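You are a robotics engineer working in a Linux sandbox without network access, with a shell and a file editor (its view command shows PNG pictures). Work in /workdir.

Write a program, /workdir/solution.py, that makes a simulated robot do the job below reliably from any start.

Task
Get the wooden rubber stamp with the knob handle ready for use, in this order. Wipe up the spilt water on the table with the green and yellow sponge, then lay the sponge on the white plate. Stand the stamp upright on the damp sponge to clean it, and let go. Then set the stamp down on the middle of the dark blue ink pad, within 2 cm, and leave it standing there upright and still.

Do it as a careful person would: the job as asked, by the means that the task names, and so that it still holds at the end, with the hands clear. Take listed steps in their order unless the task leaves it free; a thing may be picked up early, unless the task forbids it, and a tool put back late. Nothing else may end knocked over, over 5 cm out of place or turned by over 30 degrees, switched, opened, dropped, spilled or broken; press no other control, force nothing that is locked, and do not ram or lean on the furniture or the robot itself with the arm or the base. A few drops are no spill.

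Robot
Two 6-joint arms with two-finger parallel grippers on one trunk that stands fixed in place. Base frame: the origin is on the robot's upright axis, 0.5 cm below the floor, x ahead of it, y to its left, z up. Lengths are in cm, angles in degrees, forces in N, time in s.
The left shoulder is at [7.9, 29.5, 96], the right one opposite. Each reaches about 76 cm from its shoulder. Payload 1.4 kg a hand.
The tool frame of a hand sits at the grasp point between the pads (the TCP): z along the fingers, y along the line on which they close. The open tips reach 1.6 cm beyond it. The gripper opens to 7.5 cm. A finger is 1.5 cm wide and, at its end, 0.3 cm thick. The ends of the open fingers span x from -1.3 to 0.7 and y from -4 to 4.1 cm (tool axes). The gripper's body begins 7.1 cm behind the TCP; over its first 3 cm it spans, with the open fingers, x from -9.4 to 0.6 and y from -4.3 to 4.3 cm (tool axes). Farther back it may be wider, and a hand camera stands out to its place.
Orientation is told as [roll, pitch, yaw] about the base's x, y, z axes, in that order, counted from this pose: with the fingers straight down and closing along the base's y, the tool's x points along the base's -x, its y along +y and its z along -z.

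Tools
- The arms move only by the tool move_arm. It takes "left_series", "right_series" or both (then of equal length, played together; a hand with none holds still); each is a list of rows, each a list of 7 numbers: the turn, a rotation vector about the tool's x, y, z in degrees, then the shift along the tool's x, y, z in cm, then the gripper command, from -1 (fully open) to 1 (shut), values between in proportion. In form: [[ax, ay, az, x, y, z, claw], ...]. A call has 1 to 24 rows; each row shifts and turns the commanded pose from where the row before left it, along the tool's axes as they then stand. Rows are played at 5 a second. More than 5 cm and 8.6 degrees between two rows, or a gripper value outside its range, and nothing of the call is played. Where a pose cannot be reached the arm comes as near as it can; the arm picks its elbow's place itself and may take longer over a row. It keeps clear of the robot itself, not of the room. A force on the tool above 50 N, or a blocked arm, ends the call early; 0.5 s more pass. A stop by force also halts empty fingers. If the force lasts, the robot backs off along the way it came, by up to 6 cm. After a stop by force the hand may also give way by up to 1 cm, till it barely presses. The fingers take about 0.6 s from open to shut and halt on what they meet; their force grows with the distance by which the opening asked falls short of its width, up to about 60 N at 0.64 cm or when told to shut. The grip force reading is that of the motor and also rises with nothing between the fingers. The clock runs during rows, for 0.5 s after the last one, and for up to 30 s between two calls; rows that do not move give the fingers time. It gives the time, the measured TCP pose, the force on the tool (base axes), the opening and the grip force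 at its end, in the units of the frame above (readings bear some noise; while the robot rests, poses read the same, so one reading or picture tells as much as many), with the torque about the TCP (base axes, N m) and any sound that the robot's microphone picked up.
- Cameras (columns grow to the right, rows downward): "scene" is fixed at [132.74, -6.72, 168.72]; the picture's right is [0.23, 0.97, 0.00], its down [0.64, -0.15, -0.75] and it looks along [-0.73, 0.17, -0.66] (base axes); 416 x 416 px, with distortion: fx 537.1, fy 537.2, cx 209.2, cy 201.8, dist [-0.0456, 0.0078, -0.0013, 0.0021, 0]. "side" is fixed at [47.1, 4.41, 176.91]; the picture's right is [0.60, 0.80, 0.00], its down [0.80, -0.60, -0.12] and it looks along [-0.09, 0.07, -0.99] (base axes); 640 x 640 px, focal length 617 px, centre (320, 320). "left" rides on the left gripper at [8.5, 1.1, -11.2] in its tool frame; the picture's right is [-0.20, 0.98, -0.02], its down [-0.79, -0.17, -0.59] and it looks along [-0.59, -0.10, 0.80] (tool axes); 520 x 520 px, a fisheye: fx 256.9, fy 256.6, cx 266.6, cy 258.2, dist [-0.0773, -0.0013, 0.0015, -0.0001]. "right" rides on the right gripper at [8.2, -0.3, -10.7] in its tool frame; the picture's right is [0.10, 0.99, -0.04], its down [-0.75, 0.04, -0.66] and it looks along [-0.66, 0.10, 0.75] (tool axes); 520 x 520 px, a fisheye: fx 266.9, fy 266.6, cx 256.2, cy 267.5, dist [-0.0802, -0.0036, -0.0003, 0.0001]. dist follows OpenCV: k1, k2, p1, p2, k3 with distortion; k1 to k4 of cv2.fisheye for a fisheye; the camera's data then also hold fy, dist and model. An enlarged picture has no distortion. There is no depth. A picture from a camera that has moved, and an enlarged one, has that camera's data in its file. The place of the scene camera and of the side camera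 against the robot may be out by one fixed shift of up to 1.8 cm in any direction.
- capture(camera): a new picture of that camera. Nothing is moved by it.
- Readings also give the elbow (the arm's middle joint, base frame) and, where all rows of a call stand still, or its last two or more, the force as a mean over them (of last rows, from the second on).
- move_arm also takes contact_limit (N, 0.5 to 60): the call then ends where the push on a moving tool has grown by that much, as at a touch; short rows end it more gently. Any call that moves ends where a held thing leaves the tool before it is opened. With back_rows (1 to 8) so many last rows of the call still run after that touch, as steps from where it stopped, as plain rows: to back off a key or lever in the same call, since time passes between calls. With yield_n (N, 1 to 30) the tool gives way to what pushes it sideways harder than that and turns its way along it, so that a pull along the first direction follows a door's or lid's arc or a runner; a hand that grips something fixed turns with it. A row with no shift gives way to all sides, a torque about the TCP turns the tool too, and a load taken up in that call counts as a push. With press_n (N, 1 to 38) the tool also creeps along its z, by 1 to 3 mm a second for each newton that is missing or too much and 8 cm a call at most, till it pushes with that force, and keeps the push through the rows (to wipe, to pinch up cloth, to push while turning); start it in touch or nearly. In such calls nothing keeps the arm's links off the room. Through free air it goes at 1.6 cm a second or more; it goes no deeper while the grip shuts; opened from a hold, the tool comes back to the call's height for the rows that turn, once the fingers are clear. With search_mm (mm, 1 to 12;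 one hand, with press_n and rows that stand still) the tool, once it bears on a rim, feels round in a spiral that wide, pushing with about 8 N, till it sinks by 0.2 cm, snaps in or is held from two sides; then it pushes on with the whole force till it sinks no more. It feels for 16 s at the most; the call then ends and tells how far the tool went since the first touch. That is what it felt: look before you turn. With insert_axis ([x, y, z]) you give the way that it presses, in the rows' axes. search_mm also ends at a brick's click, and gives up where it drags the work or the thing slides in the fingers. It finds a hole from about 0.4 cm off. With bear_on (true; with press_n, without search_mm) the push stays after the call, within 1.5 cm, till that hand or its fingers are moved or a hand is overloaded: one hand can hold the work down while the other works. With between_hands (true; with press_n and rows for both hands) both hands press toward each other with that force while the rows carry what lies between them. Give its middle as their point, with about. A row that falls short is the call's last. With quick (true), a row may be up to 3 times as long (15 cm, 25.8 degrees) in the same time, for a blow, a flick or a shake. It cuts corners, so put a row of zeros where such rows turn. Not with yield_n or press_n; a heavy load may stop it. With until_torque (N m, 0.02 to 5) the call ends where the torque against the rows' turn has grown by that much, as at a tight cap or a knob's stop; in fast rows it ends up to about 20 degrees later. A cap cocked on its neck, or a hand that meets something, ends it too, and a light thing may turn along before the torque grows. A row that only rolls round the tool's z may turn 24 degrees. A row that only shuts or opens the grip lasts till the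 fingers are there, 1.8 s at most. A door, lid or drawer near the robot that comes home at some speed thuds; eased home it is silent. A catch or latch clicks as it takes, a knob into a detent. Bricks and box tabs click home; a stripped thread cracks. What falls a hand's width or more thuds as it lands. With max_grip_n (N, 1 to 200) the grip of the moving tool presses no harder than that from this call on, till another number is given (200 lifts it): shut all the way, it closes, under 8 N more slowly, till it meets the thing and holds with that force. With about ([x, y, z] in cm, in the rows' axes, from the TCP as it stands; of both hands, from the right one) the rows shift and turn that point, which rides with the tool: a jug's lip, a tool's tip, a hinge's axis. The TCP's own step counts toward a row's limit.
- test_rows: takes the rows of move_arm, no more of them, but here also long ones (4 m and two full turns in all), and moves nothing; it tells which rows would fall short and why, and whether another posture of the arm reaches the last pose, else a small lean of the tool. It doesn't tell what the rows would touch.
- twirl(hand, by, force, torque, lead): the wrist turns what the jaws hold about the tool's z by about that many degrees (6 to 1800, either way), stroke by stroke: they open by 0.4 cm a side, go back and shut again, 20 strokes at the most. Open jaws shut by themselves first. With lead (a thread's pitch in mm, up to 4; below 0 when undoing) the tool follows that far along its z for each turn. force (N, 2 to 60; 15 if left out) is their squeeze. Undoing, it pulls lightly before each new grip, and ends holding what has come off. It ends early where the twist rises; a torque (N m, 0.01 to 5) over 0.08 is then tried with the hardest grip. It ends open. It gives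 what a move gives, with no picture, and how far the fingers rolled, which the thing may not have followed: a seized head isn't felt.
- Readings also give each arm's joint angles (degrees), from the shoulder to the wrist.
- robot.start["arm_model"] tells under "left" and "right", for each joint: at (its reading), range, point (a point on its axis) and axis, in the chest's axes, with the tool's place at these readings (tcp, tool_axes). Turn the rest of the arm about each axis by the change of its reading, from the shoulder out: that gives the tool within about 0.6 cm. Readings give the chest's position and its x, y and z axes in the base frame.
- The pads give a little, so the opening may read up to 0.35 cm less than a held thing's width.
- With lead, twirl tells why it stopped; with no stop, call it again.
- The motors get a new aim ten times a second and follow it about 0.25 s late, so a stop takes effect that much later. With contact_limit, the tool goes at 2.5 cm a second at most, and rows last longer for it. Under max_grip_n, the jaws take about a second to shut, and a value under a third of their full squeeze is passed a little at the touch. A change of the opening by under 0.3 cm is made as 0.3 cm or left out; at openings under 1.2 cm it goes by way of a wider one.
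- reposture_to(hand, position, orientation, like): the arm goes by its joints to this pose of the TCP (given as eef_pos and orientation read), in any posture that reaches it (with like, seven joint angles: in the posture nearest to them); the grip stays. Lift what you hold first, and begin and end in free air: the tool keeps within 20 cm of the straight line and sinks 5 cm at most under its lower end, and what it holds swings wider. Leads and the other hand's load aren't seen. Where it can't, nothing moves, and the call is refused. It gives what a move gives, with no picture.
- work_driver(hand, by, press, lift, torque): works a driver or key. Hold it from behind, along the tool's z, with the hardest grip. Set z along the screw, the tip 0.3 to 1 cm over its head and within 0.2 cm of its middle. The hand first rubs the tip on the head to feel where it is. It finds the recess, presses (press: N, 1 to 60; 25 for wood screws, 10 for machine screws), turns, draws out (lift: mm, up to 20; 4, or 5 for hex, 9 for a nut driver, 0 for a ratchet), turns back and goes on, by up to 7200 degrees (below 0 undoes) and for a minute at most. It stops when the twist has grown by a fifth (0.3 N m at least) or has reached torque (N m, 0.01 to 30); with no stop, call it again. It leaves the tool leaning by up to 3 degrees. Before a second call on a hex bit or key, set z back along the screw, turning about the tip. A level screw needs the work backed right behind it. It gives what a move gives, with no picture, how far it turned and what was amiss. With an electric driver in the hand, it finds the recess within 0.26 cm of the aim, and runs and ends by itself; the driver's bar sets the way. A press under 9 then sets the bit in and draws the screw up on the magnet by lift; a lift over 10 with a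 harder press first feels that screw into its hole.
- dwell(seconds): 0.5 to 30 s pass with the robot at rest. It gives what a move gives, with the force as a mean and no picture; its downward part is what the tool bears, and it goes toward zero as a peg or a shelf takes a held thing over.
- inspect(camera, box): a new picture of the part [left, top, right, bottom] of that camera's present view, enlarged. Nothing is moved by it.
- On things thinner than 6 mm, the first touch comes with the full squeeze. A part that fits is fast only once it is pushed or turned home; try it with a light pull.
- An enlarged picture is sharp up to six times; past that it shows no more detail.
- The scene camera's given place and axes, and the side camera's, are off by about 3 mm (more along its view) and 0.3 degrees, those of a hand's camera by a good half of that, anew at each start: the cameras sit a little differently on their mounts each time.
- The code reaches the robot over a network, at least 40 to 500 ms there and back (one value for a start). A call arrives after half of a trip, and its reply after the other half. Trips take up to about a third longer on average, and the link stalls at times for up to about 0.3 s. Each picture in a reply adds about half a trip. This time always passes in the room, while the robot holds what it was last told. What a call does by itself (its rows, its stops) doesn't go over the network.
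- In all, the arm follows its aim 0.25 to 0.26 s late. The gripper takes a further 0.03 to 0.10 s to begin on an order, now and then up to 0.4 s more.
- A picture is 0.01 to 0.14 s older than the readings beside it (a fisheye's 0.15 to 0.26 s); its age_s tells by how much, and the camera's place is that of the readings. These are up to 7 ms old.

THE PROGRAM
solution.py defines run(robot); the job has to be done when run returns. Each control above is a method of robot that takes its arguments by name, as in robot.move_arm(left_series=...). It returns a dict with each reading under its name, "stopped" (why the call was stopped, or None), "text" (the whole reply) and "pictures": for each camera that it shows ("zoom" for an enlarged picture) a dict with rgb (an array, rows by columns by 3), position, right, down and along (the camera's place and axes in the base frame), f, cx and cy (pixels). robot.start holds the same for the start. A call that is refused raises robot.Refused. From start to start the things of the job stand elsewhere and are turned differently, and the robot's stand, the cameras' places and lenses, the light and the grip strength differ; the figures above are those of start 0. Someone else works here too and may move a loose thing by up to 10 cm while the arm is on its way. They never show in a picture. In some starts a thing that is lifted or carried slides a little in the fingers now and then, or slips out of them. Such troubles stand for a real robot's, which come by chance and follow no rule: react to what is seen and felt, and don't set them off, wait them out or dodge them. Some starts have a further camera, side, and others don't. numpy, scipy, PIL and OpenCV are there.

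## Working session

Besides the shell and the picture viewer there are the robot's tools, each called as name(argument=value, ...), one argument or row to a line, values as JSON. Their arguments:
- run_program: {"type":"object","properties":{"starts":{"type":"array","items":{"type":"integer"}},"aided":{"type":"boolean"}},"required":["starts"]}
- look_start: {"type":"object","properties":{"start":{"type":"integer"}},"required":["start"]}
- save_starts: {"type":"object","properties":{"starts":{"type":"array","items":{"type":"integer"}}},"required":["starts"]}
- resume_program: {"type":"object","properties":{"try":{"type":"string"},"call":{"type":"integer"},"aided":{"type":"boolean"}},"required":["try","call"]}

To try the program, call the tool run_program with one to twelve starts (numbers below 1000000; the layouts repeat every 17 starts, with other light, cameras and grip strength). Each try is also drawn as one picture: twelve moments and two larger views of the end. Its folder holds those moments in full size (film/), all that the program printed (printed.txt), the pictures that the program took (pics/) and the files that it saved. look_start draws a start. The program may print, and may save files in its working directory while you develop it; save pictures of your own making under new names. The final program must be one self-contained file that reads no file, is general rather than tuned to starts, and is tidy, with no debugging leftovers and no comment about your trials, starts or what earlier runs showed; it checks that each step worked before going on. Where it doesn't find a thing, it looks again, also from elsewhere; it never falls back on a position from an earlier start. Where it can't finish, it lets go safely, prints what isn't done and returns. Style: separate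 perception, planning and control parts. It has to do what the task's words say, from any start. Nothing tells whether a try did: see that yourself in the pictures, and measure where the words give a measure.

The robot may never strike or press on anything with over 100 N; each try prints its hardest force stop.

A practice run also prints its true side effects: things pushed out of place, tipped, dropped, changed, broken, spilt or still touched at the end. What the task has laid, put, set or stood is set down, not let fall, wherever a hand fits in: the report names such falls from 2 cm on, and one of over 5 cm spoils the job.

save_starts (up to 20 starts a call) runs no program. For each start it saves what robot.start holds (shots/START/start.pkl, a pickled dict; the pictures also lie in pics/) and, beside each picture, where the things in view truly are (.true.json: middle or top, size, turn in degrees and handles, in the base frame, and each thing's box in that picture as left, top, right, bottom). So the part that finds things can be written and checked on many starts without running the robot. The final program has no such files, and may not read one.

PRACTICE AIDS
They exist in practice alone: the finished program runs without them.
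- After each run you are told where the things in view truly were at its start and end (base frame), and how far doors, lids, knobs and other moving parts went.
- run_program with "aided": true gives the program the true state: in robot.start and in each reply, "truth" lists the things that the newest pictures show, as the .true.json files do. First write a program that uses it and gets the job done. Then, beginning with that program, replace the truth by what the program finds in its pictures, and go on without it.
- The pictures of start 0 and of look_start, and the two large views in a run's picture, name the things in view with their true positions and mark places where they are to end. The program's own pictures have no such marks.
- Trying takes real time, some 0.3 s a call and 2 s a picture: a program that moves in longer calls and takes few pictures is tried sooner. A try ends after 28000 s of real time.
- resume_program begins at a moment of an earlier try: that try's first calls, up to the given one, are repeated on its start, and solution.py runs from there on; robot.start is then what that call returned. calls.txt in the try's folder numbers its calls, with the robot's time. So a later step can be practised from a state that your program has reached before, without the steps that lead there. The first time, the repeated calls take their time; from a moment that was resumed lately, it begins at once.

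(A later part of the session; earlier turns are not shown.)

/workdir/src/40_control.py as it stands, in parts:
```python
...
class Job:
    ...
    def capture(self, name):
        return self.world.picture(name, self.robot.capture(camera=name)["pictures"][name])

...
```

View /tmp/m421.png

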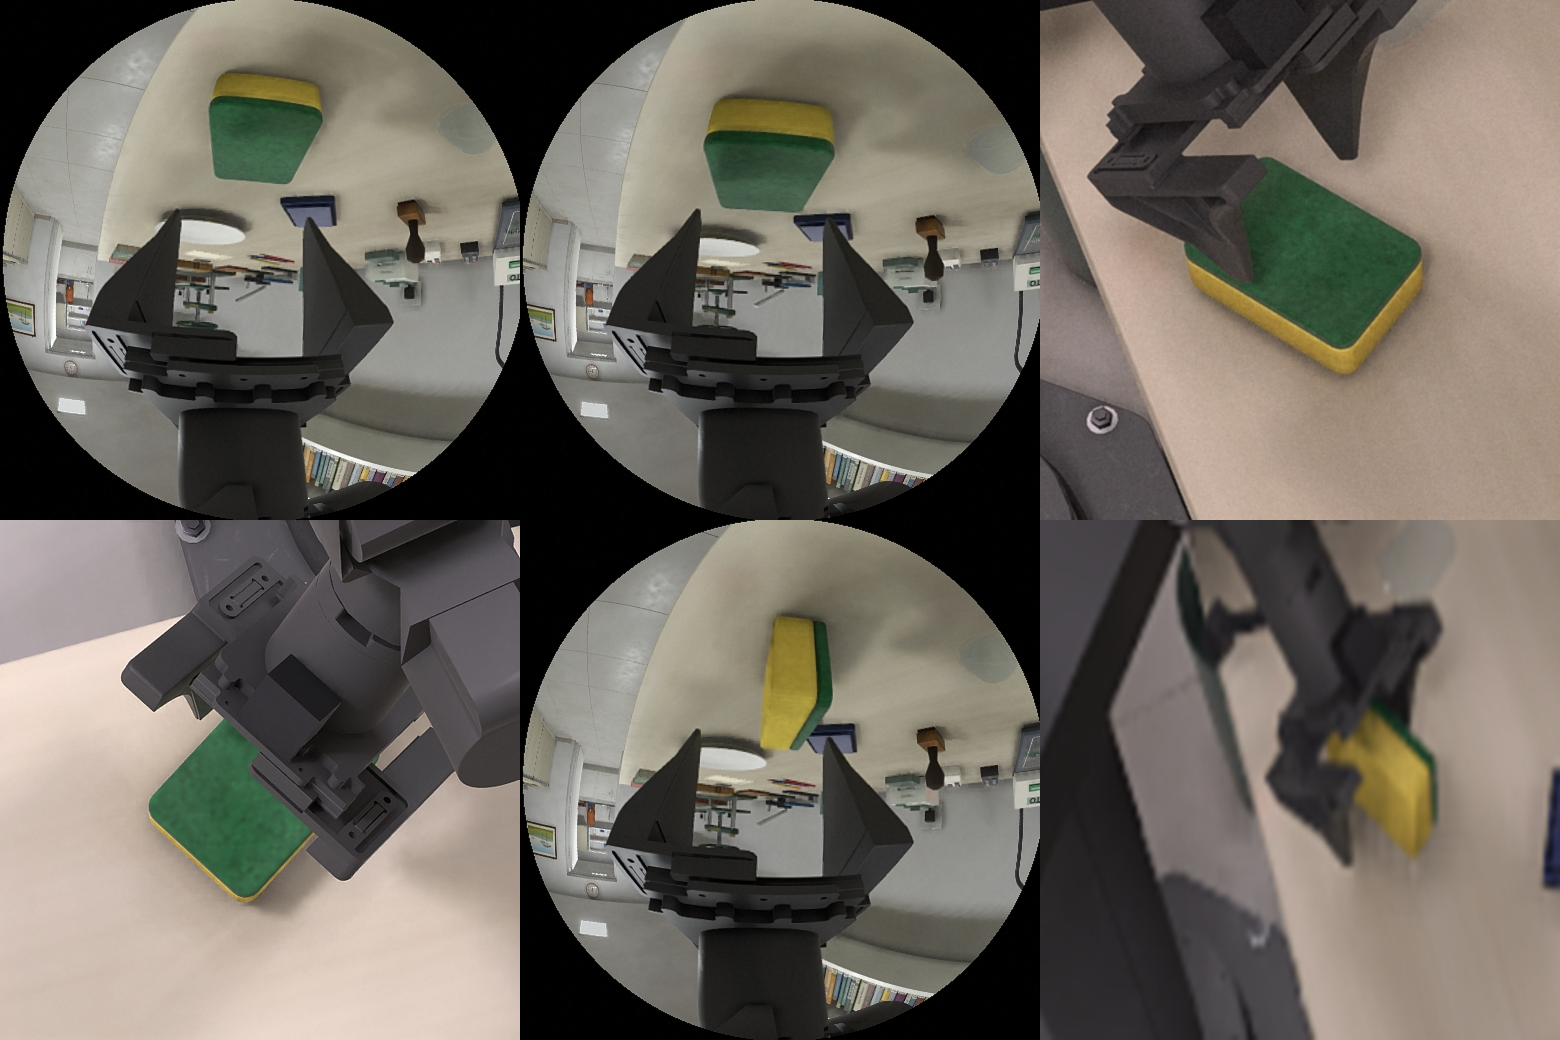

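```bash
cd /workdir && cat src/30_planning.py
```

```text
# ----------------------------------------------------------------------------
# Planning
# ----------------------------------------------------------------------------

OPEN, NARROW = 7.5, 4.8  # the narrow opening fits round a fallen stamp between other things
HOVER = 2.5  # how high a held thing is carried over what lies below it
TIP_GAP = 0.8  # how far the fingertips stay above the sponge's underside
KNOB_IN_HAND = np.array([-0.6, 0.0, -0.3])
FINGERTIPS = grid((-1.3, 0.7), [0], [1.6])
RELAY_COST = 4.0  # of setting a thing down to take it anew
YAWS = np.arange(-180, 180, 10)
SPINS = np.array([level(0, yaw) for yaw in YAWS])


class Trouble(Exception):
    """A step can't be done."""


class Mishap(Trouble):
    """One try at a step went wrong; another may follow."""


class NoWay(Mishap):
    """No pose or path was found."""


def skin(points, spacing):
    """Points spread over the convex body with these corners."""
    hull = ConvexHull(points)
    shares = np.array([(a, b, 12 - a - b) for a in range(13) for b in range(13 - a)]) / 12
    spread = np.vstack([points, *(shares @ hull.points[hull.simplices])])
    return spread[np.unique(np.floor(spread / spacing), axis=0, return_index=True)[1]]


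def hand_skin(arm, opening):
    """Points spread over the hand, whose fingers' roots count as one block."""
    one, other, *roots, body, motor = (solid.points for solid in gripper_shape(round(opening, 1)))
    block = skin(np.vstack(roots), 2.5)
    return np.vstack([skin(one, 2), skin(other, 2), block[block[:, 2] > -5.5], *roots,
                      skin(body, 4.5), skin(motor, 4.5), arm.housing, grid((1, 4), [0], [-12])])


def box_distance(points, low, high):
    beyond = np.maximum(low - points, points - high)
    return np.linalg.norm(np.maximum(beyond, 0), axis=-1) + np.minimum(beyond.max(-1), 0)


def line_distance(points, a, b):
    share = np.clip(np.sum((points - a) * (b - a), -1) / np.sum((b - a) ** 2, -1), 0, 1)
    return np.linalg.norm(points - a - share[..., None] * (b - a), axis=-1)


def carried(poses, points):
    """The points as each of the poses carries them."""
    poses = np.asarray(poses)
    return points @ poses[:, :3, :3].transpose(0, 2, 1) + poses[:, None, :3, 3]


def tool_axes(yaw, tilt):
    """Fingers that lean from straight down by tilt, toward the direction yaw."""
    return turn([0, 0, yaw]) @ turn([0, -tilt, 0]) @ FINGERS_DOWN


def backed_off(pose, distance):
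    """The pose from which the open hand comes in, and to which it withdraws."""
    return shifted(pose, distance * unit(UP - 0.6 * pose[:3, 2]))


def pressing(arm, pose):
    """The aim with which the arm, the softer the farther it reaches, bears down with a few N."""
    reach = np.linalg.norm((pose[:3, 3] - arm.kinematics.base)[:2])
    return shifted(pose, -(0.9 + (reach / 55) ** 2) * UP)


def droop(load):
    """How much lower than thought a load may hang, if the pictures don't show how it is held."""
    return 0 if load.sure else 3.5


def lookout(arm, heading=-10, reach=15):
    """A pose high up from which the hand camera sees the table; by default the parking pose."""
    base = arm.kinematics.base + arm.error[6:]
    inward = -np.sign(base[1])
    return frame(base + turn([0, 0, inward * heading]) @ [reach, 0, 8],
                 tool_axes(inward * (heading + 25), 22))


def stances(thing):
    """Poses in which the thing may rest over the origin: its proper one and, last, its present."""
    flipped = thing.name == "sponge" and tilt_of(thing.pose) > 90
    turns = [turn([180 * flipped, 0, 0])]
    if thing.fallen:
        turns.append(thing.pose[:3, :3])
    return [frame([*-(axes @ thing.middle)[:2], -(thing.points @ axes[2]).min()], axes)
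            for axes in turns]


def grasps(thing, stance):
    """Grips (tool poses in the thing's frame) for that stance, and how little each is liked."""
    axis, knob = stance[:3, 2], apply(stance, UP * KNOB_HEIGHT)
    if thing.name == "sponge":
        choices = product((0, 180), (-12, 0, 10, 20, 28, 35, 40, 45), [0])
    elif axis[2] > 0.99:
        choices = product(YAWS, (0, 10, 20, 30, 38, 45, 50, 55, 60, 65), [0])
    else:
        headings = np.degrees(np.arctan2(axis[1], axis[0])) + np.array([0, 20, -20, 40, -40])
        choices = product([*headings, *headings + 180], range(-30, 51, 10), (0.8, 1.4))
    grips, dislike = [], []
    for yaw, tilt, shallowness in choices:
        axes = tool_axes(yaw, tilt)
        reach = -(FINGERTIPS @ axes[2]).min()
        if thing.name == "sponge":
            place = (TIP_GAP + reach) * UP
            dislike.append(((tilt - 8) / 25) ** 2)
        else:
            place = knob - axes @ KNOB_IN_HAND
            place[2] = max(place[2], knob[2] - 2 + shallowness + reach)
            slant = np.degrees(np.arccos(np.clip(-axes[:, 2] @ axis, -1, 1)))
            askew = axes[:, 1] @ axis
            dislike.append(((slant - 15) / 30) ** 2 + 20 * askew ** 2 + 5 * shallowness)
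        grips.append(inverse(stance) @ frame(place, axes))
    return np.array(grips), np.array(dislike)


class Planner:
    """Chooses poses and paths for one arm in the world as it now stands."""

    def __init__(self, world, arm):
        self.world, self.arm = world, arm
        self.other = next(other for other in world.arms.values() if other is not arm)
        self.open_hand = hand_skin(arm, OPEN)
        self.narrow_hand = hand_skin(arm, NARROW - 0.8)  # its fingers may brush what lies beside

    def room(self, points, ignore=None, parked=True):
        """The points' distance from the things, the shelf and the other arm, parked or as it is."""
        distances = [box_distance(points - self.arm.error[6:], *SHELF) - 0.7]
        for thing in self.world.standing():
            if thing is ignore:
                continue
            local = apply(inverse(thing.pose), points)
            if thing.name == "plate":
                beyond = np.hypot(local[..., 0], local[..., 1]) - PLATE_RADIUS * thing.scale
                above = local[..., 2] - np.interp(beyond, (-5, 0), (0, PLATE_HEIGHT))
                distances.append(box_distance(np.stack([beyond, above], -1), -20, 0))
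            else:
                distances += [box_distance(local, part.points.min(0), part.points.max(0))
                              for part in thing.parts]
        angles = self.other.solve([lookout(self.other)])[0][0] if parked else self.other.angles
        spine, local = self.other.spine(angles), apply(inverse(self.other.pose_at(angles)), points)
        distances += [line_distance(points, a, b) - 6 for a, b in zip(spine, spine[1:])]
        distances += [box_distance(local, *box) - 1 for box in HAND_BOXES]
        return np.min(distances, 0)

    def spare(self, poses):
        """The degrees left till a joint is at its end or the hand is too near the arm's root."""
        angles, spare = self.arm.solve(poses)
        near = (spare > -5) & (poses[:, 0, 3] < SHELF[1, 0] + 25)
        tools, places, _ = self.arm.kinematics.forward(angles[near])
        points, (foot, shoulder, elbow) = carried(tools, self.open_hand), places[:3, :, None]
        room = np.min([box_distance(points, *SHELF) - 2.2,
                       line_distance(points, foot - 5 * UP, shoulder) - 5.8,
                       line_distance(points, shoulder, elbow) - 4.5], (0, 2))
        spare[near] = np.minimum(spare[near], 6 * room)
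        return spare

    def strain(self, poses):
        """How awkward the poses are for the joints; infinite out of reach."""
        angles = self.arm.solve(poses)[0]
        spare = np.minimum(self.spare(poses), self.spare(frame(HOVER * UP) @ poses) + 1.5)
        cost = ((np.maximum(14 - spare, 0) / 6) ** 2 + ((angles[:, 4] - 90) / 35) ** 2
                + (angles[:, 5] / 90) ** 2)
        return np.where(spare > 3, cost, np.inf)

    def crowding(self, poses, points, ignore):
        """How near the poses bring these points to anything; infinite where they touch."""
        points = carried(poses, points)
        room = self.room(points, ignore).min(1)
        low = points[..., 2] < self.world.table + 4
        clutter = np.where(low, ZONE.read(self.world.clutter, points), 9).min(1)
        cost = np.interp(room, (0.4, 0.9, 1.5, 2.5), (12, 3, 1, 0), left=np.inf)
        return cost + np.maximum(1.5 - clutter, 0)

    def cost(self, poses, thing):
        """The cost of handling the thing with the tool in each of the poses."""
        poses = np.round(poses, 4)
        hand = self.narrow_hand if thing and thing.fallen else self.open_hand
        distinct, back = np.unique(poses.reshape(-1, 4, 4), axis=0, return_inverse=True)
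        cost = self.strain(distinct)
        height = carried(distinct, hand[hand[:, 2] < -3])[..., 2].min(1) - self.world.table
        cost += np.where(height > 0.8, np.maximum(2.5 - height, 0) ** 2, np.inf)
        fine = np.isfinite(cost)
        if fine.any():
            cost[fine] += self.crowding(distinct[fine], hand, thing)
        return cost[back.ravel()].reshape(poses.shape[:-2])

    def free_spot(self, thing):
        """A free place on the table that is handy for both arms."""
        points = ZONE.points(self.world.table)[::4, ::4].reshape(-1, 3)
        radius = np.linalg.norm(thing.points - thing.middle, axis=1).max()
        room = np.minimum(self.room(points, thing), ZONE.read(self.world.clutter, points))
        cost = (np.maximum(radius + 4 - room, 0) ** 2 + ZONE.read(self.world.outside, points)
                + np.maximum(SHELF[1, 0] + 15 - points[:, 0], 0))
        for arm in (self.arm, self.other):
            cost += ((np.linalg.norm((points - arm.kinematics.base)[:, :2], axis=1) - 44) / 6) ** 2
        return points[cost.argmin()]

    def stroke(self, sponge, grip, water):
        """The cost of the best stroke across the water, and the sponge's poses along it."""
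        options, stance = [], stances(sponge)[0]
        for spin, way in product(SPINS[::2], (0, 1)):
            axes = spin[:3, :3]
            low, high = (water @ axes).min(0), (water @ axes).max(0)
            middle, half = axes @ (low + high) / 2, np.maximum((high - low) / 2, 2.5)
            missed = max(half[1 - way] + 1.3 - SPONGE_SIZE[1 - way] / 2, 0)
            for before, after in ((2, 2), (3, 0), (0, 3), (0, 0)):
                stroke = [frame(middle + reach * axes[:, way], axes) @ stance
                          for reach in (-half[way] - before, 0, half[way] + after)]
                options.append((stroke, 2.5 * missed + 0.3 * (4 - before - after)))
        poses, cost = map(np.array, zip(*options))
        cost = cost + self.rubbing(sponge, grip, poses)
        return cost.min(), poses[cost.argmin()]

    def rubbing(self, sponge, grip, strokes):
        """The cost of each stroke, given by the sponge's poses at its start, middle and end."""
        cost = self.cost(strokes @ grip, sponge).max(1)
        fine = np.isfinite(cost)
        if fine.any():
            crowding = self.crowding(np.vstack(strokes[fine]), skin(sponge.points, 2), sponge)
            cost[fine] += crowding.reshape(-1, 3).max(1)
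        return cost

    def zigzag(self, sponge, grip, stroke):
        """The tool's poses to and fro along the stroke and, if there is room, beside it."""
        aside = unit(np.cross(UP, stroke[-1, :3, 3] - stroke[0, :3, 3]))
        lanes = np.array([frame(shift * aside) @ stroke for shift in (0, 1.3, -1.3)])
        cost = self.rubbing(sponge, grip, lanes)
        lanes[cost > cost[0] + 1] = stroke
        return [stroke[0] @ grip] + [lane[end] @ grip for lane in lanes for end in (-1, 0)]

    def grasping(self, thing, poses, stance, stops):
        """The grips, and for each pose and grip the cost of taking the thing to its best stop."""
        grips, dislike = grasps(thing, stance)
        onward = self.placing(thing, grips, stops).min(1)
        return grips, dislike + onward + self.cost(poses[:, None] @ grips, thing)

    def placing(self, thing, grips, stops):
        """For each grip and stop: the cost of setting the thing down there, and of the rest."""
        return self.cost(stops.poses @ grips[:, None], thing) + stops.rest

    def grasp(self, thing, stops, work):
        """The cost of the best grip, with that of the work to be done with each, and that grip."""
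        grips, (cost,) = self.grasping(thing, thing.pose[None], stances(thing)[-1], stops)
        cost += work + 0.3 * self.cost([backed_off(thing.pose @ grip, 4) for grip in grips], thing)
        return cost.min(), grips[cost.argmin()]

    def viewpoint(self, points, load):
        """The tool's pose from which the hand camera sees these points best."""
        screens = [(solid, np.eye(4)) for solid in self.arm.gripper()]
        posture = frame(15 * UP, tool_axes(0, 30))
        if load:
            screens += [(part, inverse(load.local)) for part in load.parts]
            posture = frame(HOVER * UP) @ stances(load)[-1] @ inverse(load.local)
        places = np.vstack([ring(radius, self.world.table, 12) for radius in (3, 9, 13, 17)])
        places[:, :2] += points.mean(0)[:2]
        poses = np.vstack([frame(place) @ SPINS[::3] @ posture for place in places])
        camera, local = self.arm.camera.local, carried(np.linalg.inv(poses), points[::4])
        rays = unit(local - camera[:3, 3])
        shown = (rays @ camera[:3, 2] > 0.6) & (np.sum(rays * poses[:, None, 2, :3], -1) < -0.42)
        for solid, back in screens:
            shown[shown] = ~solid.hides(apply(back, camera[:3, 3]), apply(back, local[shown]), 0.7)
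        cost = self.cost(poses, load) + 30 * (1 - shown.mean(1))
        if load:
            cost += self.crowding(poses @ load.local, skin(load.points, 2), load)
        if cost.min() > 30:
            raise NoWay(f"the {self.arm.side} hand can't get a view")
        return poses[cost.argmin()]

    def routes(self, goal, load=None):
        """Paths of true poses to the goal, round or over what stands in the way; the best first."""
        arm, start = self.arm, self.arm.hand.pose
        points = hand_skin(arm, arm.opening)
        if load:
            hanging = shifted(load.local, -droop(load) * start[2, :3])
            points = np.vstack([points, apply(hanging, skin(load.points, 2))])
        change = arm.solve([goal])[0][0] - arm.angles
        way = goal[:3, 3] - start[:3, 3]
        count = int(max(np.linalg.norm(way) / 1.5, abs(change).max() / 4)) + 2
        shares = np.linspace(0, 1, count)[:, None]
        swept = arm.pose_at(arm.angles + shares * change)
        straight = start[:3, 3] + shares * way
        aside = np.sin(np.pi * shares) * unit(np.cross(UP, way))
        detours = [straight + bulge * aside for bulge in (0, 5, -5, 10, -10, 16, -16)]
        options = []
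        for places in [swept[:, :3, 3]] + detours:
            path = swept.copy()
            path[:, :3, 3] = places
            lifts = self.lifts(path, points, load)
            if lifts is None:
                continue
            path[:, 2, 3] += lifts
            path = np.array([*between(start, path[0], 1), *path[1:], *between(path[-1], goal, 1)])
            spare = self.spare(path)
            if spare.min() < min(0.5, spare[0] - 0.5):
                continue
            cost = (np.linalg.norm(np.diff(path[:, :3, 3], axis=0), axis=1).sum()
                    + (4 if load else 1) * lifts.max() + max(8 - spare.min(), 0))
            if load:
                cost += 0.5 * np.maximum(4 - ZONE.read(self.world.clutter, places), 0).sum()
            options.append((cost, path))
        return [path for _, path in sorted(options, key=lambda option: option[0])]

    def lifts(self, path, points, load):
        """How far to raise each pose of the path: an empty hand stays high, a load just clear."""
        points = carried(path, points)
        height = points[..., 2].min(1) - self.world.table
        room = self.room(points, parked=False).min(1)
        steps = np.arange(len(path))

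        def demand(values, wanted):
            """What is wanted, less what the path's own ends lack of it."""
            from_ends = np.minimum(values[0] + 0.7 * steps, values[-1] + 0.7 * steps[::-1])
            return np.minimum(wanted, from_ends)

        lifts = demand(height, HOVER if load else np.maximum(height, STAMP_HEIGHT + 1)) - height
        lifts[[0, -1]] = 0
        needed = demand(room, 2.0) - 0.01
        for _ in range(30):
            tight = self.room(points + lifts[:, None, None] * UP, parked=False).min(1) < needed
            if not tight.any():
                return np.max(lifts - abs(steps - steps[:, None]), 1)
            lifts = lifts + 0.7 * tight
        return None


class Stops:
    """The poses in which a thing may be set down, with the cost of the rest of its way.

    Those on the support come first; the others lie on the table, to change the grip or hand.
    Without a support, the table is where the way ends.
    """

    def __init__(self, planners, thing, support):
        spot, proper = planners[0].free_spot(thing), stances(thing)[0]
        self.point = support.top if support else spot
        nearer = self.point - 0.8 * unit(self.point * [1, 1, 0])
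        self.poses = np.vstack([frame(point) @ SPINS @ proper for point in (self.point, nearer)])
        self.rest = np.repeat([0.0, 3.0], len(SPINS))
        self.on_support = len(self.poses) if support else 0
        for stance in stances(thing):
            poses = frame(spot) @ SPINS @ stance
            rest = np.min([p.grasping(thing, poses, stance, self)[1] for p in planners], (0, 2))
            self.poses = np.vstack([self.poses, poses])
            self.rest = np.r_[self.rest, RELAY_COST + rest]
```

```bash
cd /workdir && cat src/16_world.py
```

```text
# ----------------------------------------------------------------------------
# Perception: the arms, the things and the table
# ----------------------------------------------------------------------------

SIDES = ("left", "right")
FINGERS_DOWN = np.diag([-1.0, 1.0, -1.0])
ZONE = Chart((10, -65), (95, 65), 0.5)
WORK_AREA = np.linalg.norm(ZONE.places - (50, 0), axis=-1) < 47  # in front of the robot
DROP_SIZE = 0.25  # the spacing of the points at which the wiped table is checked

# For each thing: its telling colour, that colour's height, and a radius that the colour
# fills and one that it stays within.
MARKS = {"plate": ("white", 1.9, 8.3, 9.5), "pad": ("navy", 1.0, 4.7, 6.5),
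         "sponge": ("green", 3.0, 4.4, 6.2), "stamp": ("brown", 1.6, 2.4, 4.5)}

# What each thing may rest on, besides the table.
BEARERS = {"plate": (), "pad": (), "sponge": ("plate", "pad"), "stamp": ("plate", "pad", "sponge")}


class Arm:
    """What is known of an arm. Its readings are off by joint offsets and a shift of its base;
    both are learnt from the hand camera."""

    FIRST_DOUBT = np.array([1.0, 1.5, 1.5, 2.5, 2.5, 2.5, 1.0, 1.0, 1.0])
    FRESH_DOUBT = np.array([0.1, 0.15, 0.2, 0.35, 0.35, 0.35, 0.08, 0.08, 0.1])

    def __init__(self, side, start):
        self.side = side
        chest = frame(start["chest position"], np.transpose(start["chest axes"]))
        self.kinematics = Kinematics(start["arm_model"][side], chest)
        self.error = np.zeros(9)
        self.hand = Estimate(np.eye(4))
        self.take_readings(start)
        self.learnt_at = self.angles
        mount = inverse(self.read_pose) @ camera_pose(start["pictures"][side])
        self.camera = Estimate(mount, parent=self.hand)
        self.housing = apply(mount, grid((-1.2, 1.2), (-1.2, 1.2), (-2.3, 0)))
        # At the start the TCP is within about a centimetre of its reading.
        variance, slopes = np.diag(self.FIRST_DOUBT ** 2), self._slopes()[:3]
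        gain = variance @ slopes.T @ np.linalg.inv(slopes @ variance @ slopes.T + np.eye(3))
        self.variance = variance - gain @ slopes @ variance

    def take_readings(self, reply):
        """Notes this arm's readings in a reply of the robot."""
        def own(name):
            return np.array(reply[f"{self.side}_{name}"], float)

        axes = Rotation.from_euler("xyz", own("orientation"), degrees=True).as_matrix()
        self.read_pose = frame(own("eef_pos"), axes @ FINGERS_DOWN)
        self.angles = own("joint angles")[Kinematics.JOINTS]
        self.opening = float(own("opening"))
        self.squeeze = float(own("finger_force"))
        self.hand.reset(self.pose_at(self.angles))

    def pose_at(self, angles):
        return frame(self.error[6:]) @ self.kinematics.forward(angles + self.error[:6])[0]

    def solve(self, poses):
        """Joint readings that bring the hand to these true poses, and the degrees to spare."""
        return self.kinematics.solve(frame(-self.error[6:]) @ np.asarray(poses), self.error[:6])

    def spine(self, angles):
        """Points along the arm, from its foot to the wrist's outer motor."""
        _, places, axes = self.kinematics.forward(angles + self.error[:6])
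        crossing = places[5] + axes[5] * ((places[4] - places[5]) @ axes[5])
        motor = crossing + 6 * unit(places[4] - crossing)
        crank = places[2] + 4.5 * unit(np.cross(places[3] - places[2], axes[1]))
        points = [places[0] - 5 * UP, places[1], places[2], crank, places[3], crossing, motor]
        return np.array(points) + self.error[6:]

    def screens(self, with_hand):
        """The arm's parts that may hide things, as (solid, pose, margin)."""
        pose, spine = self.pose_at(self.angles), self.spine(self.angles)
        screens = [(link_shape(a, b, 5.3), np.eye(4), 0.3) for a, b in zip(spine, spine[1:])]
        if with_hand:
            stalk = Solid(self.housing, grid([-2], (-0.5, 0.5), (-12.5, -11.5)))
            screens += [(solid, pose, 0.6) for solid in self.gripper() + [stalk]]
        return screens

    def gripper(self):
        return gripper_shape(round(max(self.opening, 0), 1))

    def _slopes(self):
        """How the hand's place and turn change with each error."""
        pose, places, axes = self.kinematics.forward(self.angles + self.error[:6])
        return np.block([[np.radians(np.cross(axes, pose[:3, 3] - places)).T, np.eye(3)],
                         [axes.T, np.zeros((3, 3))]])

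    def loosen(self):
        """Frees the hand's pose for fitting; the more so, the more the posture has changed."""
        change = abs(self.angles - self.learnt_at).max()
        self.variance = self.variance + (0.8 + change / 50) * np.diag(self.FRESH_DOUBT ** 2)
        slopes = self._slopes()
        spread = np.linalg.cholesky(slopes @ self.variance @ slopes.T)
        self.hand.reset(self.pose_at(self.angles), np.vstack([spread, np.zeros(6)]))

    def learn(self):
        """Puts the hand's fitted pose down to the errors."""
        self.learnt_at = self.angles
        gain = self.variance @ self._slopes().T @ np.linalg.inv(self.hand.spread[:6]).T
        self.error = self.error + gain @ self.hand.drift
        self.variance = self.variance - gain @ (np.eye(6) - self.hand.variance) @ gain.T
        self.hand.reset(self.pose_at(self.angles))


class World:
    """Where everything is, kept up to date from pictures."""

    def __init__(self, start):
        self.arms = {side: Arm(side, start) for side in SIDES}
        self.cameras = {name: self.arms[name].camera if name in SIDES
                        else Estimate(camera_pose(data))
                        for name, data in start["pictures"].items()}
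        self.fixed = [name for name in self.cameras if name not in SIDES]
        self.things = {name: Thing(name) for name in MARKS}
        self.table = TABLE_HEIGHT
        self.bare = np.linalg.norm(ZONE.places - (50, 0), axis=-1) < 25
        self.clutter = np.full(self.bare.shape, 99.0)  # distance from what isn't bare table
        self.outside = np.zeros(self.bare.shape)  # distance from the area among the things
        self.cover = {}  # the robot's parts in each of the present pictures

    def picture(self, name, data, wood=None):
        picture = Picture(data, self.cameras[name], wood)
        if wood is None:
            picture.learn_wood(ZONE.points(self.table)[self.bare][::3])
        return picture

    def take_readings(self, reply):
        for arm in self.arms.values():
            arm.take_readings(reply)

    def standing(self):
        return [t for t in self.things.values() if t.known and t.parent is None]

    def robot_screens(self, picture):
        """The robot's parts in this picture; a camera's own gripper moves with its estimate."""
        if picture not in self.cover:
            self.cover[picture] = [(solid, np.eye(4), 1.0) for solid in TRUNK] + [
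                screen for arm in self.arms.values()
                for screen in arm.screens(with_hand=arm.camera is not picture.camera)]
        return self.cover[picture] + [
            (solid, arm.hand.pose, 0.3) for arm in self.arms.values()
            if arm.camera is picture.camera for solid in arm.gripper()]

    def screens(self, picture, thing=None, margin=0.25):
        """What may hide the thing, or the table, in this picture."""
        others = [t for t in self.things.values()
                  if t.known and t is not thing and (thing is None or t.name != "plate")]
        if thing is not None and thing.name == "stamp":
            others = [t for t in others if apply(t.pose, t.points)[:, 2].max() > thing.place[2] + 1]
        return self.robot_screens(picture) + [(part, t.pose, margin)
                                              for t in others for part in t.parts]

    def fit(self, pictures, things, nodes, reaches):
        """Adjusts the nodes over narrowing search ranges; gives the last edges."""
        for reach in reaches:
            edges = [Edges(p, t, self.screens(p, t), reach) for p in pictures for t in things]
            adjust(edges, nodes, reach)
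        return edges

    def ground(self, name, points):
        """The height of the highest surface under these points of a thing of that name."""
        height = self.table
        for other in self.standing():
            if other.name in BEARERS[name]:
                local = ((points - other.centre) * [1, 1, 0]) @ other.pose[:3, :2]
                norm = 2 if other.name == "plate" else np.inf
                if np.linalg.norm(local / other.points.max(0)[:2], norm, -1).min() < 1:
                    height = max(height, other.top[2])
        return height

    def stand(self, thing, pose):
        """Takes the thing to be resting at about this pose. On the bare table it can't lean."""
        ground = self.ground(thing.name, pose[:3, 3])
        flat = thing.settled(pose, ground)
        lean = 2 if thing.name == "sponge" else 8
        rise, slant = gap(pose, flat)
        propped = self.ground(thing.name, apply(pose, thing.points)) > self.table
        if propped and (rise > 0.5 or slant > 4 or tilt_of(pose) > 35):
            thing.reset(pose, doubt((1, 1, 0.3), (lean, lean, 15)))
        elif ground > self.table:
            thing.reset(flat, doubt((1, 1, 0.1), (lean / 2, lean / 2, 15)))
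        else:
            thing.reset(flat, doubt((1, 1, 0), (0, 0, 0 if thing.name == "plate" else 15),
                                    0 if thing.known else 0.02))

    def release(self, thing):
        """Takes the thing to have come to rest under where it was held, until it is seen."""
        fall = thing.lowest - self.ground(thing.name, thing.centre)
        self.stand(thing, shifted(thing.pose, -fall * UP))
        thing.sure = False

    def hold(self, thing, arm, local):
        """Takes the thing to be in the hand at about this pose."""
        flat_sided = thing.name == "sponge"
        swing, axes = ((0, 8, 2), local[:3, :3]) if flat_sided else ((6, 12, 6), np.eye(3))
        thing.reset(local, doubt((0.5, 0.15, 0.5), swing, lever=local[:3, 3], axes=axes), arm.hand)

    def sightings(self, name, picture, area):
        """Up to three points at which the picture shows the thing's colour in the right size."""
        colour, height, inner, outer = MARKS[name]
        tones, covered = ZONE.tones(picture, self.table + height)
        mask = has_colour(colour, tones)
        if name == "sponge":
            mask |= has_colour("yellow", tones)
        if name == "stamp":
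            mask &= tones[..., 2] < -0.13
        span = np.arange(-outer - 1.5, outer + 1.6, ZONE.cell)
        radius = np.hypot(*np.meshgrid(span, span))
        core, rim = radius < inner, (radius > outer) & (radius < outer + 1.5)
        score = cv2.filter2D(np.float32(mask & covered), -1, core / core.sum() - rim / rim.sum())
        score[distance_from(area) * ZONE.cell > 6] = 0
        points = ZONE.points(self.table + height)
        for _ in range(3):
            best = np.unravel_index(score.argmax(), score.shape)
            if score[best] < 0.25:
                return
            yield points[best]
            score[np.linalg.norm(points - points[best], axis=-1) < outer] = 0

    def guesses(self, thing, picture, turns, area):
        """Resting poses of the thing in that area that would explain the sightings in a picture."""
        levels = {self.table} | {t.top[2] for t in self.standing() if t.name != "stamp"}
        yaws = [0] if thing.name == "plate" else range(0, 180, 30)
        mark = thing.parts[0].points.mean(0)
        for sighting in self.sightings(thing.name, picture, area):
            ray = sighting - picture.eye
            for height in levels:
                point = sighting + ray * (height - self.table) / ray[2]
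                borne = abs(self.ground(thing.name, point) - height) < 0.01
                if not (borne and ZONE.read(area, point)):
                    continue
                for stance, yaw in product(turns, yaws):
                    axes = turn([0, 0, yaw]) @ turn(stance)
                    lowest = (thing.points @ axes[2]).min()
                    yield frame([*(point - axes @ mark)[:2], height - lowest], axes)

    def search(self, thing, pictures, area, least=0):
        """Looks for a pose of the thing in that area with more than the least agreement."""
        former, size, trials = thing.pose, thing.scale, []
        proper, *others = STANCES[thing.name]
        for turns, picture in product(([proper], others), pictures):
            rough = []
            for guess in self.guesses(thing, picture, turns, area):
                thing.scale = size
                self.stand(thing, guess)
                edges = self.fit([picture], [thing], [thing], (1.6, 1.0, 0.5))
                rough.append((agreement(edges) * edges[0].matched(), thing.pose))
            for _, pose in sorted(rough, key=lambda trial: -trial[0])[:3]:
                thing.scale = size
                self.stand(thing, pose)
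                edges = self.fit(pictures, [thing], [thing], (1.0, 0.5, 0.3))
                if confirmed(edges) and agreement(edges) > least:
                    trials.append((agreement(edges), thing.pose, thing.scale))
            if any(trial[0] > 0.75 for trial in trials):
                break
        _, pose, thing.scale = max(trials, key=lambda trial: trial[0], default=(0, former, size))
        thing.known = thing.known or bool(trials)
        self.stand(thing, pose)
        return bool(trials)

    def follow(self, thing, pictures):
        """Finds a standing thing: where it was, or else round there, or at first anywhere."""
        if not thing.known:
            self.search(thing, pictures, WORK_AREA)
            return
        former = thing.pose
        distance = np.linalg.norm(ZONE.places - thing.centre[:2], axis=-1)
        self.stand(thing, former)
        edges = self.fit(pictures, [thing], [thing], (0.8, 0.4, 0.3))
        if not confirmed(edges):
            self.stand(thing, former)
            self.search(thing, pictures, (distance < 13) | (WORK_AREA & (self.clutter > 0)))
        elif agreement(edges) < 0.65:
            self.search(thing, pictures, distance < 8, agreement(edges))

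    def follow_held(self, thing, arm, pictures):
        """Finds how a held thing sits in the fingers, between which it may slide and swing."""
        former = thing.local
        trials = [(0.42, former)]
        swings = (0, 15, -15, 30, -30, 50, -50, 70, -70, 90, -90)
        for swing, slide in product(swings, (0, 1.3, 2.6) if thing.name == "stamp" else (0, 1.3)):
            change = frame(-slide * arm.hand.pose[2, :3], turn([0, swing, 0]))
            self.hold(thing, arm, change @ former)
            edges = self.fit(pictures, [thing], [thing], (1.2, 0.8, 0.5, 0.3))
            if confirmed(edges):
                surprise = np.dot(gap(thing.local, former), (0.015, 0.0015))
                trials.append((agreement(edges) - surprise, thing.local))
                if trials[-1][0] > (0.7 if thing.name == "stamp" else 0.55):
                    break
        self.hold(thing, arm, max(trials, key=lambda trial: trial[0])[1])

    def update(self, pictures):
        """Brings the things, and the hands whose pictures are given, up to date."""
        self.cover = {}
        fixed = [p for p in pictures if p.camera.parent is None]
        arms = [arm for arm in self.arms.values() if any(p.camera is arm.camera for p in pictures)]
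        loose = [t for t in self.things.values() if t.parent is None]
        for thing in loose:
            self.follow(thing, fixed)
        for arm in arms:
            self.align(arm, [p for p in pictures if p.camera is arm.camera])
        for thing in self.things.values():
            for arm in arms:
                if thing.parent is arm.hand:
                    self.follow_held(thing, arm, pictures)
            if arms and thing in loose:
                self.follow(thing, pictures)
        seen = []
        for thing in self.things.values():
            edges = self.fit(pictures, [thing], [], (0.3,)) if thing.known else []
            hidden = sum(e.expected for e in edges) < 50
            thing.sure = confirmed(edges) or (thing.sure and hidden)
            seen += [thing] * confirmed(edges)
        self.fit(pictures, seen, seen + [arm.hand for arm in arms], (0.4, 0.3))
        for arm in arms:
            arm.learn()

    def align(self, arm, pictures):
        """Finds the hand's true pose from the standing things in its own camera."""
        arm.loosen()
        hand, trials = arm.hand, [(0, np.zeros(6))]
        swings = [(0, 0, 0), *product((-1.2, 1.2), repeat=3)]
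        for swing, reaches in product(swings, [(1, 0.5, 0.3), (3, 2, 1, 0.5, 0.3)]):
            hand.nudge(np.r_[0, 0, 0, swing] - hand.drift)
            edges = self.fit(pictures, self.standing(), [hand], reaches)
            trials.append((sum(e.matched() for e in edges if confirmed([e])), hand.drift))
            if agreement(edges) > 0.7:
                break
        hand.reset(hand.prior, hand.spread)
        hand.nudge(max(trials, key=lambda trial: trial[0])[1])

    def calibrate(self, pictures):
        """Settles the table's height, the things' sizes and the fixed cameras' poses."""
        self.cover = {}
        table = Estimate(frame(UP * TABLE_HEIGHT), doubt((0, 0, 1.2)))
        table.nudge((self.table - TABLE_HEIGHT) / 1.2)
        things, cameras = self.standing(), [self.cameras[name] for name in self.fixed]
        for camera in cameras:
            camera.reset(camera.pose, doubt(0.3, 0.2))
        for thing in things:
            size = thing.scale
            growth = 0.04 if thing.name == "plate" else 0.012
            thing.scale = 1.0
            thing.reset(level([*thing.place[:2], 0], yaw_of(thing.pose)),
                        doubt((2, 2, 0), (0, 0, 10), growth), table)
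            thing.nudge([0, 0, 0, (size - 1) / growth])
        self.fit(pictures, things, [table] + cameras + things, (1.5, 1.0, 0.5, 0.3, 0.2))
        self.table = table.place[2]
        for node in cameras + things:
            node.reset(node.pose)

    def marks(self, pictures, chart):
        """For each picture and cell: the table's tone against that of the wood around it.

        Cells that a picture doesn't show are masked.
        """
        points, layers = chart.points(self.table), []
        for picture in pictures:
            tones, shown = chart.tones(picture, self.table)
            shown &= unit(picture.eye - points)[..., 2] > 0.35
            for solid, pose, margin in self.screens(picture, margin=0.5):
                back = inverse(pose)
                shown[shown] = ~solid.hides(apply(back, picture.eye), apply(back, points[shown]),
                                            margin)
            tones = local_mean(tones, shown, 0.2 / chart.cell)
            wood = shown & (abs(tint(tones) + 0.02) < 0.1) & (tones[..., 0] > -0.9)
            for _ in range(3):
                excess = tones - local_mean(tones, wood, 3 / chart.cell)
                wood &= tint(excess) < 0.025
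            layers.append(np.where(shown[..., None], excess, np.nan))
        return np.ma.masked_invalid(layers)

    def map_table(self, pictures):
        """Finds the bare table round the things; gives the points of the spilt water on it."""
        layers = self.marks(pictures, ZONE)
        places = np.array([t.place[:2] for t in self.standing()])
        remoteness = np.linalg.norm(ZONE.places - places.mean(0), axis=-1)
        water = find_puddle(layers.mean(0), ZONE.cell, np.exp(-(remoteness / 50) ** 2))
        foreign = (abs(tint(layers)).min(0) > 0.07).filled(False) & ~grown(water, 3)
        self.clutter = distance_from(opened(foreign, 1)) * ZONE.cell
        corners = (np.vstack([places, ZONE.places[water]]) - ZONE.low)[:, ::-1] / ZONE.cell
        among = np.zeros(water.shape, np.uint8)
        cv2.fillConvexPoly(among, cv2.convexHull(np.int32(corners)), 1)
        self.outside = distance_from(among) * ZONE.cell
        self.bare = (self.outside < 14) & (self.clutter > 2) & ~water
        return ZONE.points(self.table)[water]

    def water_left(self, pictures, puddle):
        """The wet points in and round the former puddle, and which of its own points are shown.

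        A sheen on the wood is bluish like water, but only as far as it is also lighter.
        """
        chart = Chart(puddle.min(0) - 9, puddle.max(0) + 9, DROP_SIZE)
        layers = self.marks(pictures, chart)
        tints = tint(layers) - 0.4 * np.maximum(layers[..., 0], 0)
        wet = (tints.mean(0) > 0.025) & (tints.min(0) > 0.01)
        points = chart.points(self.table)[opened(wet.filled(False), 1)]
        near = np.linalg.norm(points[:, None] - puddle, axis=-1).min(1) < 1.5
        return points[near], ~chart.read(np.ma.getmaskarray(wet), puddle)


def tint(tones):
    """Water makes the wood bluer and less red, whatever the light."""
    return tones[..., 2] - tones[..., 1]


def local_mean(values, valid, sigma):
    return blur(values * valid[..., None], sigma) / (blur(valid, sigma)[..., None] + 1e-3)


def grown(mask, radius):
    return cv2.dilate(np.uint8(mask), disc(radius)) > 0


def opened(mask, radius):
    """The mask without its parts that are narrower than that radius."""
    return cv2.morphologyEx(np.uint8(mask), cv2.MORPH_OPEN, disc(radius)) > 0


def distance_from(mask):
    return np.minimum(cv2.distanceTransform(np.uint8(mask == 0), cv2.DIST_L2, 5), 500)


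def patches(values, thresholds, radius):
    """The connected areas, nowhere narrower than that radius, above each of the thresholds."""
    for threshold in thresholds:
        count, labels = cv2.connectedComponents(np.uint8(opened(values > threshold, radius)))
        yield from (labels == label for label in range(1, count))


def find_puddle(excess, cell, likelihood):
    """The best even, roundish patch that is a little bluer than the wood all round it."""
    known, excess = ~np.ma.getmaskarray(excess)[..., 0], excess.filled(0)
    best, best_score = np.zeros(known.shape, bool), 0.15
    for patch in patches(tint(excess), (0.035, 0.02), 1 / cell):
        area = patch.sum() * cell ** 2
        if not 8 < area < 150:
            continue
        shore = grown(patch, 1.5 / cell) & ~grown(patch, 0.5 / cell)
        if known[shore].mean() < 0.5:
            continue
        tone = np.median(excess[patch], 0) - np.median(excess[shore & known], 0)
        contrast = tint(tone) - np.percentile(abs(tint(excess[shore & known])), 85)
        narrow, wide = np.sqrt(np.linalg.eigvalsh(np.cov(np.nonzero(patch))))
        unevenness = np.ptp(np.percentile(excess[patch][:, 0], [10, 90]))
        score = (min(contrast, 0.06) * min(area, 25) * known[shore].mean()
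                 * likelihood[patch].mean() * np.exp(-(unevenness / 0.3) ** 4))
        if tint(tone) < 0.2 and -0.4 < tone[0] < 0.2 and wide < 2.5 * narrow and score > best_score:
            best, best_score = patch, score
    return best
```

```bash
cd /workdir && cp -r src /tmp/src_019 && cp solution.py /tmp/solution_019.py && cat > solution.py <<'EOF'
import numpy as np
def run(robot):
    s=robot.start
    print({k:v for k,v in s.items() if k.startswith('right') or k in('clock','stopped')})
    r=robot.capture(camera='right')
    print([{k:o[k] for k in o if k in('centre','tilt','turn','size','yaw')} for o in r.get('truth',[]) if o['name']=='sponge'])
    robot.inspect(camera='scene',box=[125,140,215,230])
EOF
```

```text
(no output)
```

resume_program(
  try="019_start421",
  call=36,
  aided=true,
)

```text
start 421: the program ran to its end; ended at 24 s after 2 calls; force stops 0; side effects: sponge tipped; sponge is still touched; sponge was laid on the spill, not wiped over it; picture: runs/020_start421/film.png
truly, at the start (base frame, cm): sponge middle [38.6, 1.9, 77.9]; side plate middle [65.5, -11.9, 77.2], turned -146.0 degrees; rubber stamp middle [53.6, 21.1, 80.2], turned 44.0 degrees; ink pad middle [57.7, 7.2, 76.9], turned -168.0 degrees
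truly, at the end (base frame, cm): sponge middle [39.0, 3.0, 79.7]; side plate middle [65.5, -11.9, 77.2], turned -146.0 degrees; rubber stamp middle [53.6, 21.1, 80.2], turned 44.0 degrees; ink pad middle [57.7, 7.2, 76.9], turned -168.0 degrees
{'stopped': None, 'clock': 23.6, 'right_eef_pos': [38.17, 2.94, 80.05], 'right_orientation': [6.1, -39.8, -16.8], 'right_force': [-0.2, -0.8, 1.9], 'right_torque': [0.05, -0.1, -0.06], 'right_opening': 7.51, 'right_finger_force': 0.0, 'right_joint angles': [53.4, 37.5, 0.0, 101.3, 18.7, 124.3, 61.1], 'right_elbow': [16.83, -15.51, 116.89], "right joints allow a turn about the tool's z of": [50.0, -180.0]}
[{'centre': [39.0, 3.0, 79.7]}]
```

resume_program(
  try="019_start421",
  call=38,
  aided=true,
)

```text
start 421: the program ran to its end; ended at 26 s after 2 calls; force stops 0; side effects: sponge tipped; sponge was laid on the spill, not wiped over it; the hand isn't clear of sponge; picture: runs/021_start421/film.png
truly, at the start (base frame, cm): sponge middle [38.6, 1.9, 77.9]; side plate middle [65.5, -11.9, 77.2], turned -146.0 degrees; rubber stamp middle [53.6, 21.1, 80.2], turned 44.0 degrees; ink pad middle [57.7, 7.2, 76.9], turned -168.0 degrees
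truly, at the end (base frame, cm): sponge middle [39.2, 3.0, 79.5]; side plate middle [65.5, -11.9, 77.2], turned -146.0 degrees; rubber stamp middle [53.6, 21.1, 80.2], turned 44.0 degrees; ink pad middle [57.7, 7.2, 76.9], turned -168.0 degrees
{'stopped': None, 'clock': 26.0, 'right_eef_pos': [37.58, 2.02, 78.88], 'right_orientation': [2.2, -39.2, -14.0], 'right_force': [-1.4, -4.4, -0.1], 'right_torque': [0.02, -0.02, 0.01], 'right_opening': 7.51, 'right_finger_force': 0.0, 'right_joint angles': [53.5, 38.7, 0.0, 101.8, 19.8, 124.6, 60.4], 'right_elbow': [17.03, -15.11, 116.59], "right joints allow a turn about the tool's z of": [50.0, -180.0]}
[{'centre': [39.2, 3.0, 79.5]}]
```

resume_program(
  try="019_start421",
  call=35,
  aided=true,
)

```text
start 421: the program ran to its end; ended at 22 s after 2 calls; force stops 0; side effects: sponge is still touched; sponge was laid on the spill, not wiped over it; picture: runs/022_start421/film.png
truly, at the start (base frame, cm): sponge middle [38.6, 1.9, 77.9]; side plate middle [65.5, -11.9, 77.2], turned -146.0 degrees; rubber stamp middle [53.6, 21.1, 80.2], turned 44.0 degrees; ink pad middle [57.7, 7.2, 76.9], turned -168.0 degrees
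truly, at the end (base frame, cm): sponge middle [38.7, 2.2, 78.1]; side plate middle [65.5, -11.9, 77.2], turned -146.0 degrees; rubber stamp middle [53.6, 21.1, 80.2], turned 44.0 degrees; ink pad middle [57.7, 7.2, 76.9], turned -168.0 degrees
{'stopped': None, 'clock': 22.2, 'right_eef_pos': [37.66, 2.54, 80.84], 'right_orientation': [4.5, -39.6, -15.6], 'right_force': [-2.5, -4.5, 0.8], 'right_torque': [0.0, -0.11, -0.03], 'right_opening': 7.51, 'right_finger_force': 0.0, 'right_joint angles': [53.7, 36.1, 0.0, 101.3, 21.5, 124.5, 61.1], 'right_elbow': [16.43, -15.81, 117.29], "right joints allow a turn about the tool's z of": [50.0, -180.0]}
[{'centre': [38.7, 2.2, 78.1]}]
```

resume_program(
  try="019_start421",
  call=34,
  aided=true,
)

```text
start 421: the program ran to its end; ended at 21 s after 2 calls; force stops 0; side effects: sponge was laid on the spill, not wiped over it; picture: runs/023_start421/film.png
truly, at the start (base frame, cm): sponge middle [38.6, 1.9, 77.9]; side plate middle [65.5, -11.9, 77.2], turned -146.0 degrees; rubber stamp middle [53.6, 21.1, 80.2], turned 44.0 degrees; ink pad middle [57.7, 7.2, 76.9], turned -168.0 degrees
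truly, at the end (base frame, cm): sponge middle [38.6, 1.9, 77.9]; side plate middle [65.5, -11.9, 77.2], turned -146.0 degrees; rubber stamp middle [53.6, 21.1, 80.2], turned 44.0 degrees; ink pad middle [57.7, 7.2, 76.9], turned -168.0 degrees
{'stopped': None, 'clock': 20.6, 'right_eef_pos': [37.1, 2.57, 82.3], 'right_orientation': [4.8, -40.0, -16.0], 'right_force': [0.3, -0.2, 1.1], 'right_torque': [-0.08, -0.05, -0.05], 'right_opening': 7.51, 'right_finger_force': 0.0, 'right_joint angles': [54.5, 33.8, 0.0, 101.5, 23.7, 125.2, 62.1], 'right_elbow': [15.73, -16.41, 117.89], "right joints allow a turn about the tool's z of": [50.0, -190.0]}
[{'centre': [38.6, 1.9, 77.9]}]
```

resume_program(
  try="019_start421",
  call=28,
  aided=true,
)

```text
start 421: the program ran to its end; ended at 18 s after 2 calls; force stops 0; side effects: sponge was laid on the spill, not wiped over it; picture: runs/024_start421/film.png
truly, at the start (base frame, cm): sponge middle [38.6, 1.9, 77.9]; side plate middle [65.5, -11.9, 77.2], turned -146.0 degrees; rubber stamp middle [53.6, 21.1, 80.2], turned 44.0 degrees; ink pad middle [57.7, 7.2, 76.9], turned -168.0 degrees
truly, at the end (base frame, cm): sponge middle [38.6, 1.9, 77.9]; side plate middle [65.5, -11.9, 77.2], turned -146.0 degrees; rubber stamp middle [53.6, 21.1, 80.2], turned 44.0 degrees; ink pad middle [57.7, 7.2, 76.9], turned -168.0 degrees
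{'stopped': None, 'clock': 18.2, 'right_eef_pos': [37.08, 2.95, 83.37], 'right_orientation': [4.7, -39.9, -15.8], 'right_force': [0.1, -1.1, 1.0], 'right_torque': [-0.08, -0.04, -0.02], 'right_opening': 7.51, 'right_finger_force': 0.0, 'right_joint angles': [54.8, 33.3, 0.0, 99.5, 26.5, 125.2, 62.3], 'right_elbow': [15.53, -16.51, 118.09], "right joints allow a turn about the tool's z of": [50.0, -190.0]}
[{'centre': [38.6, 1.9, 77.9]}]
```

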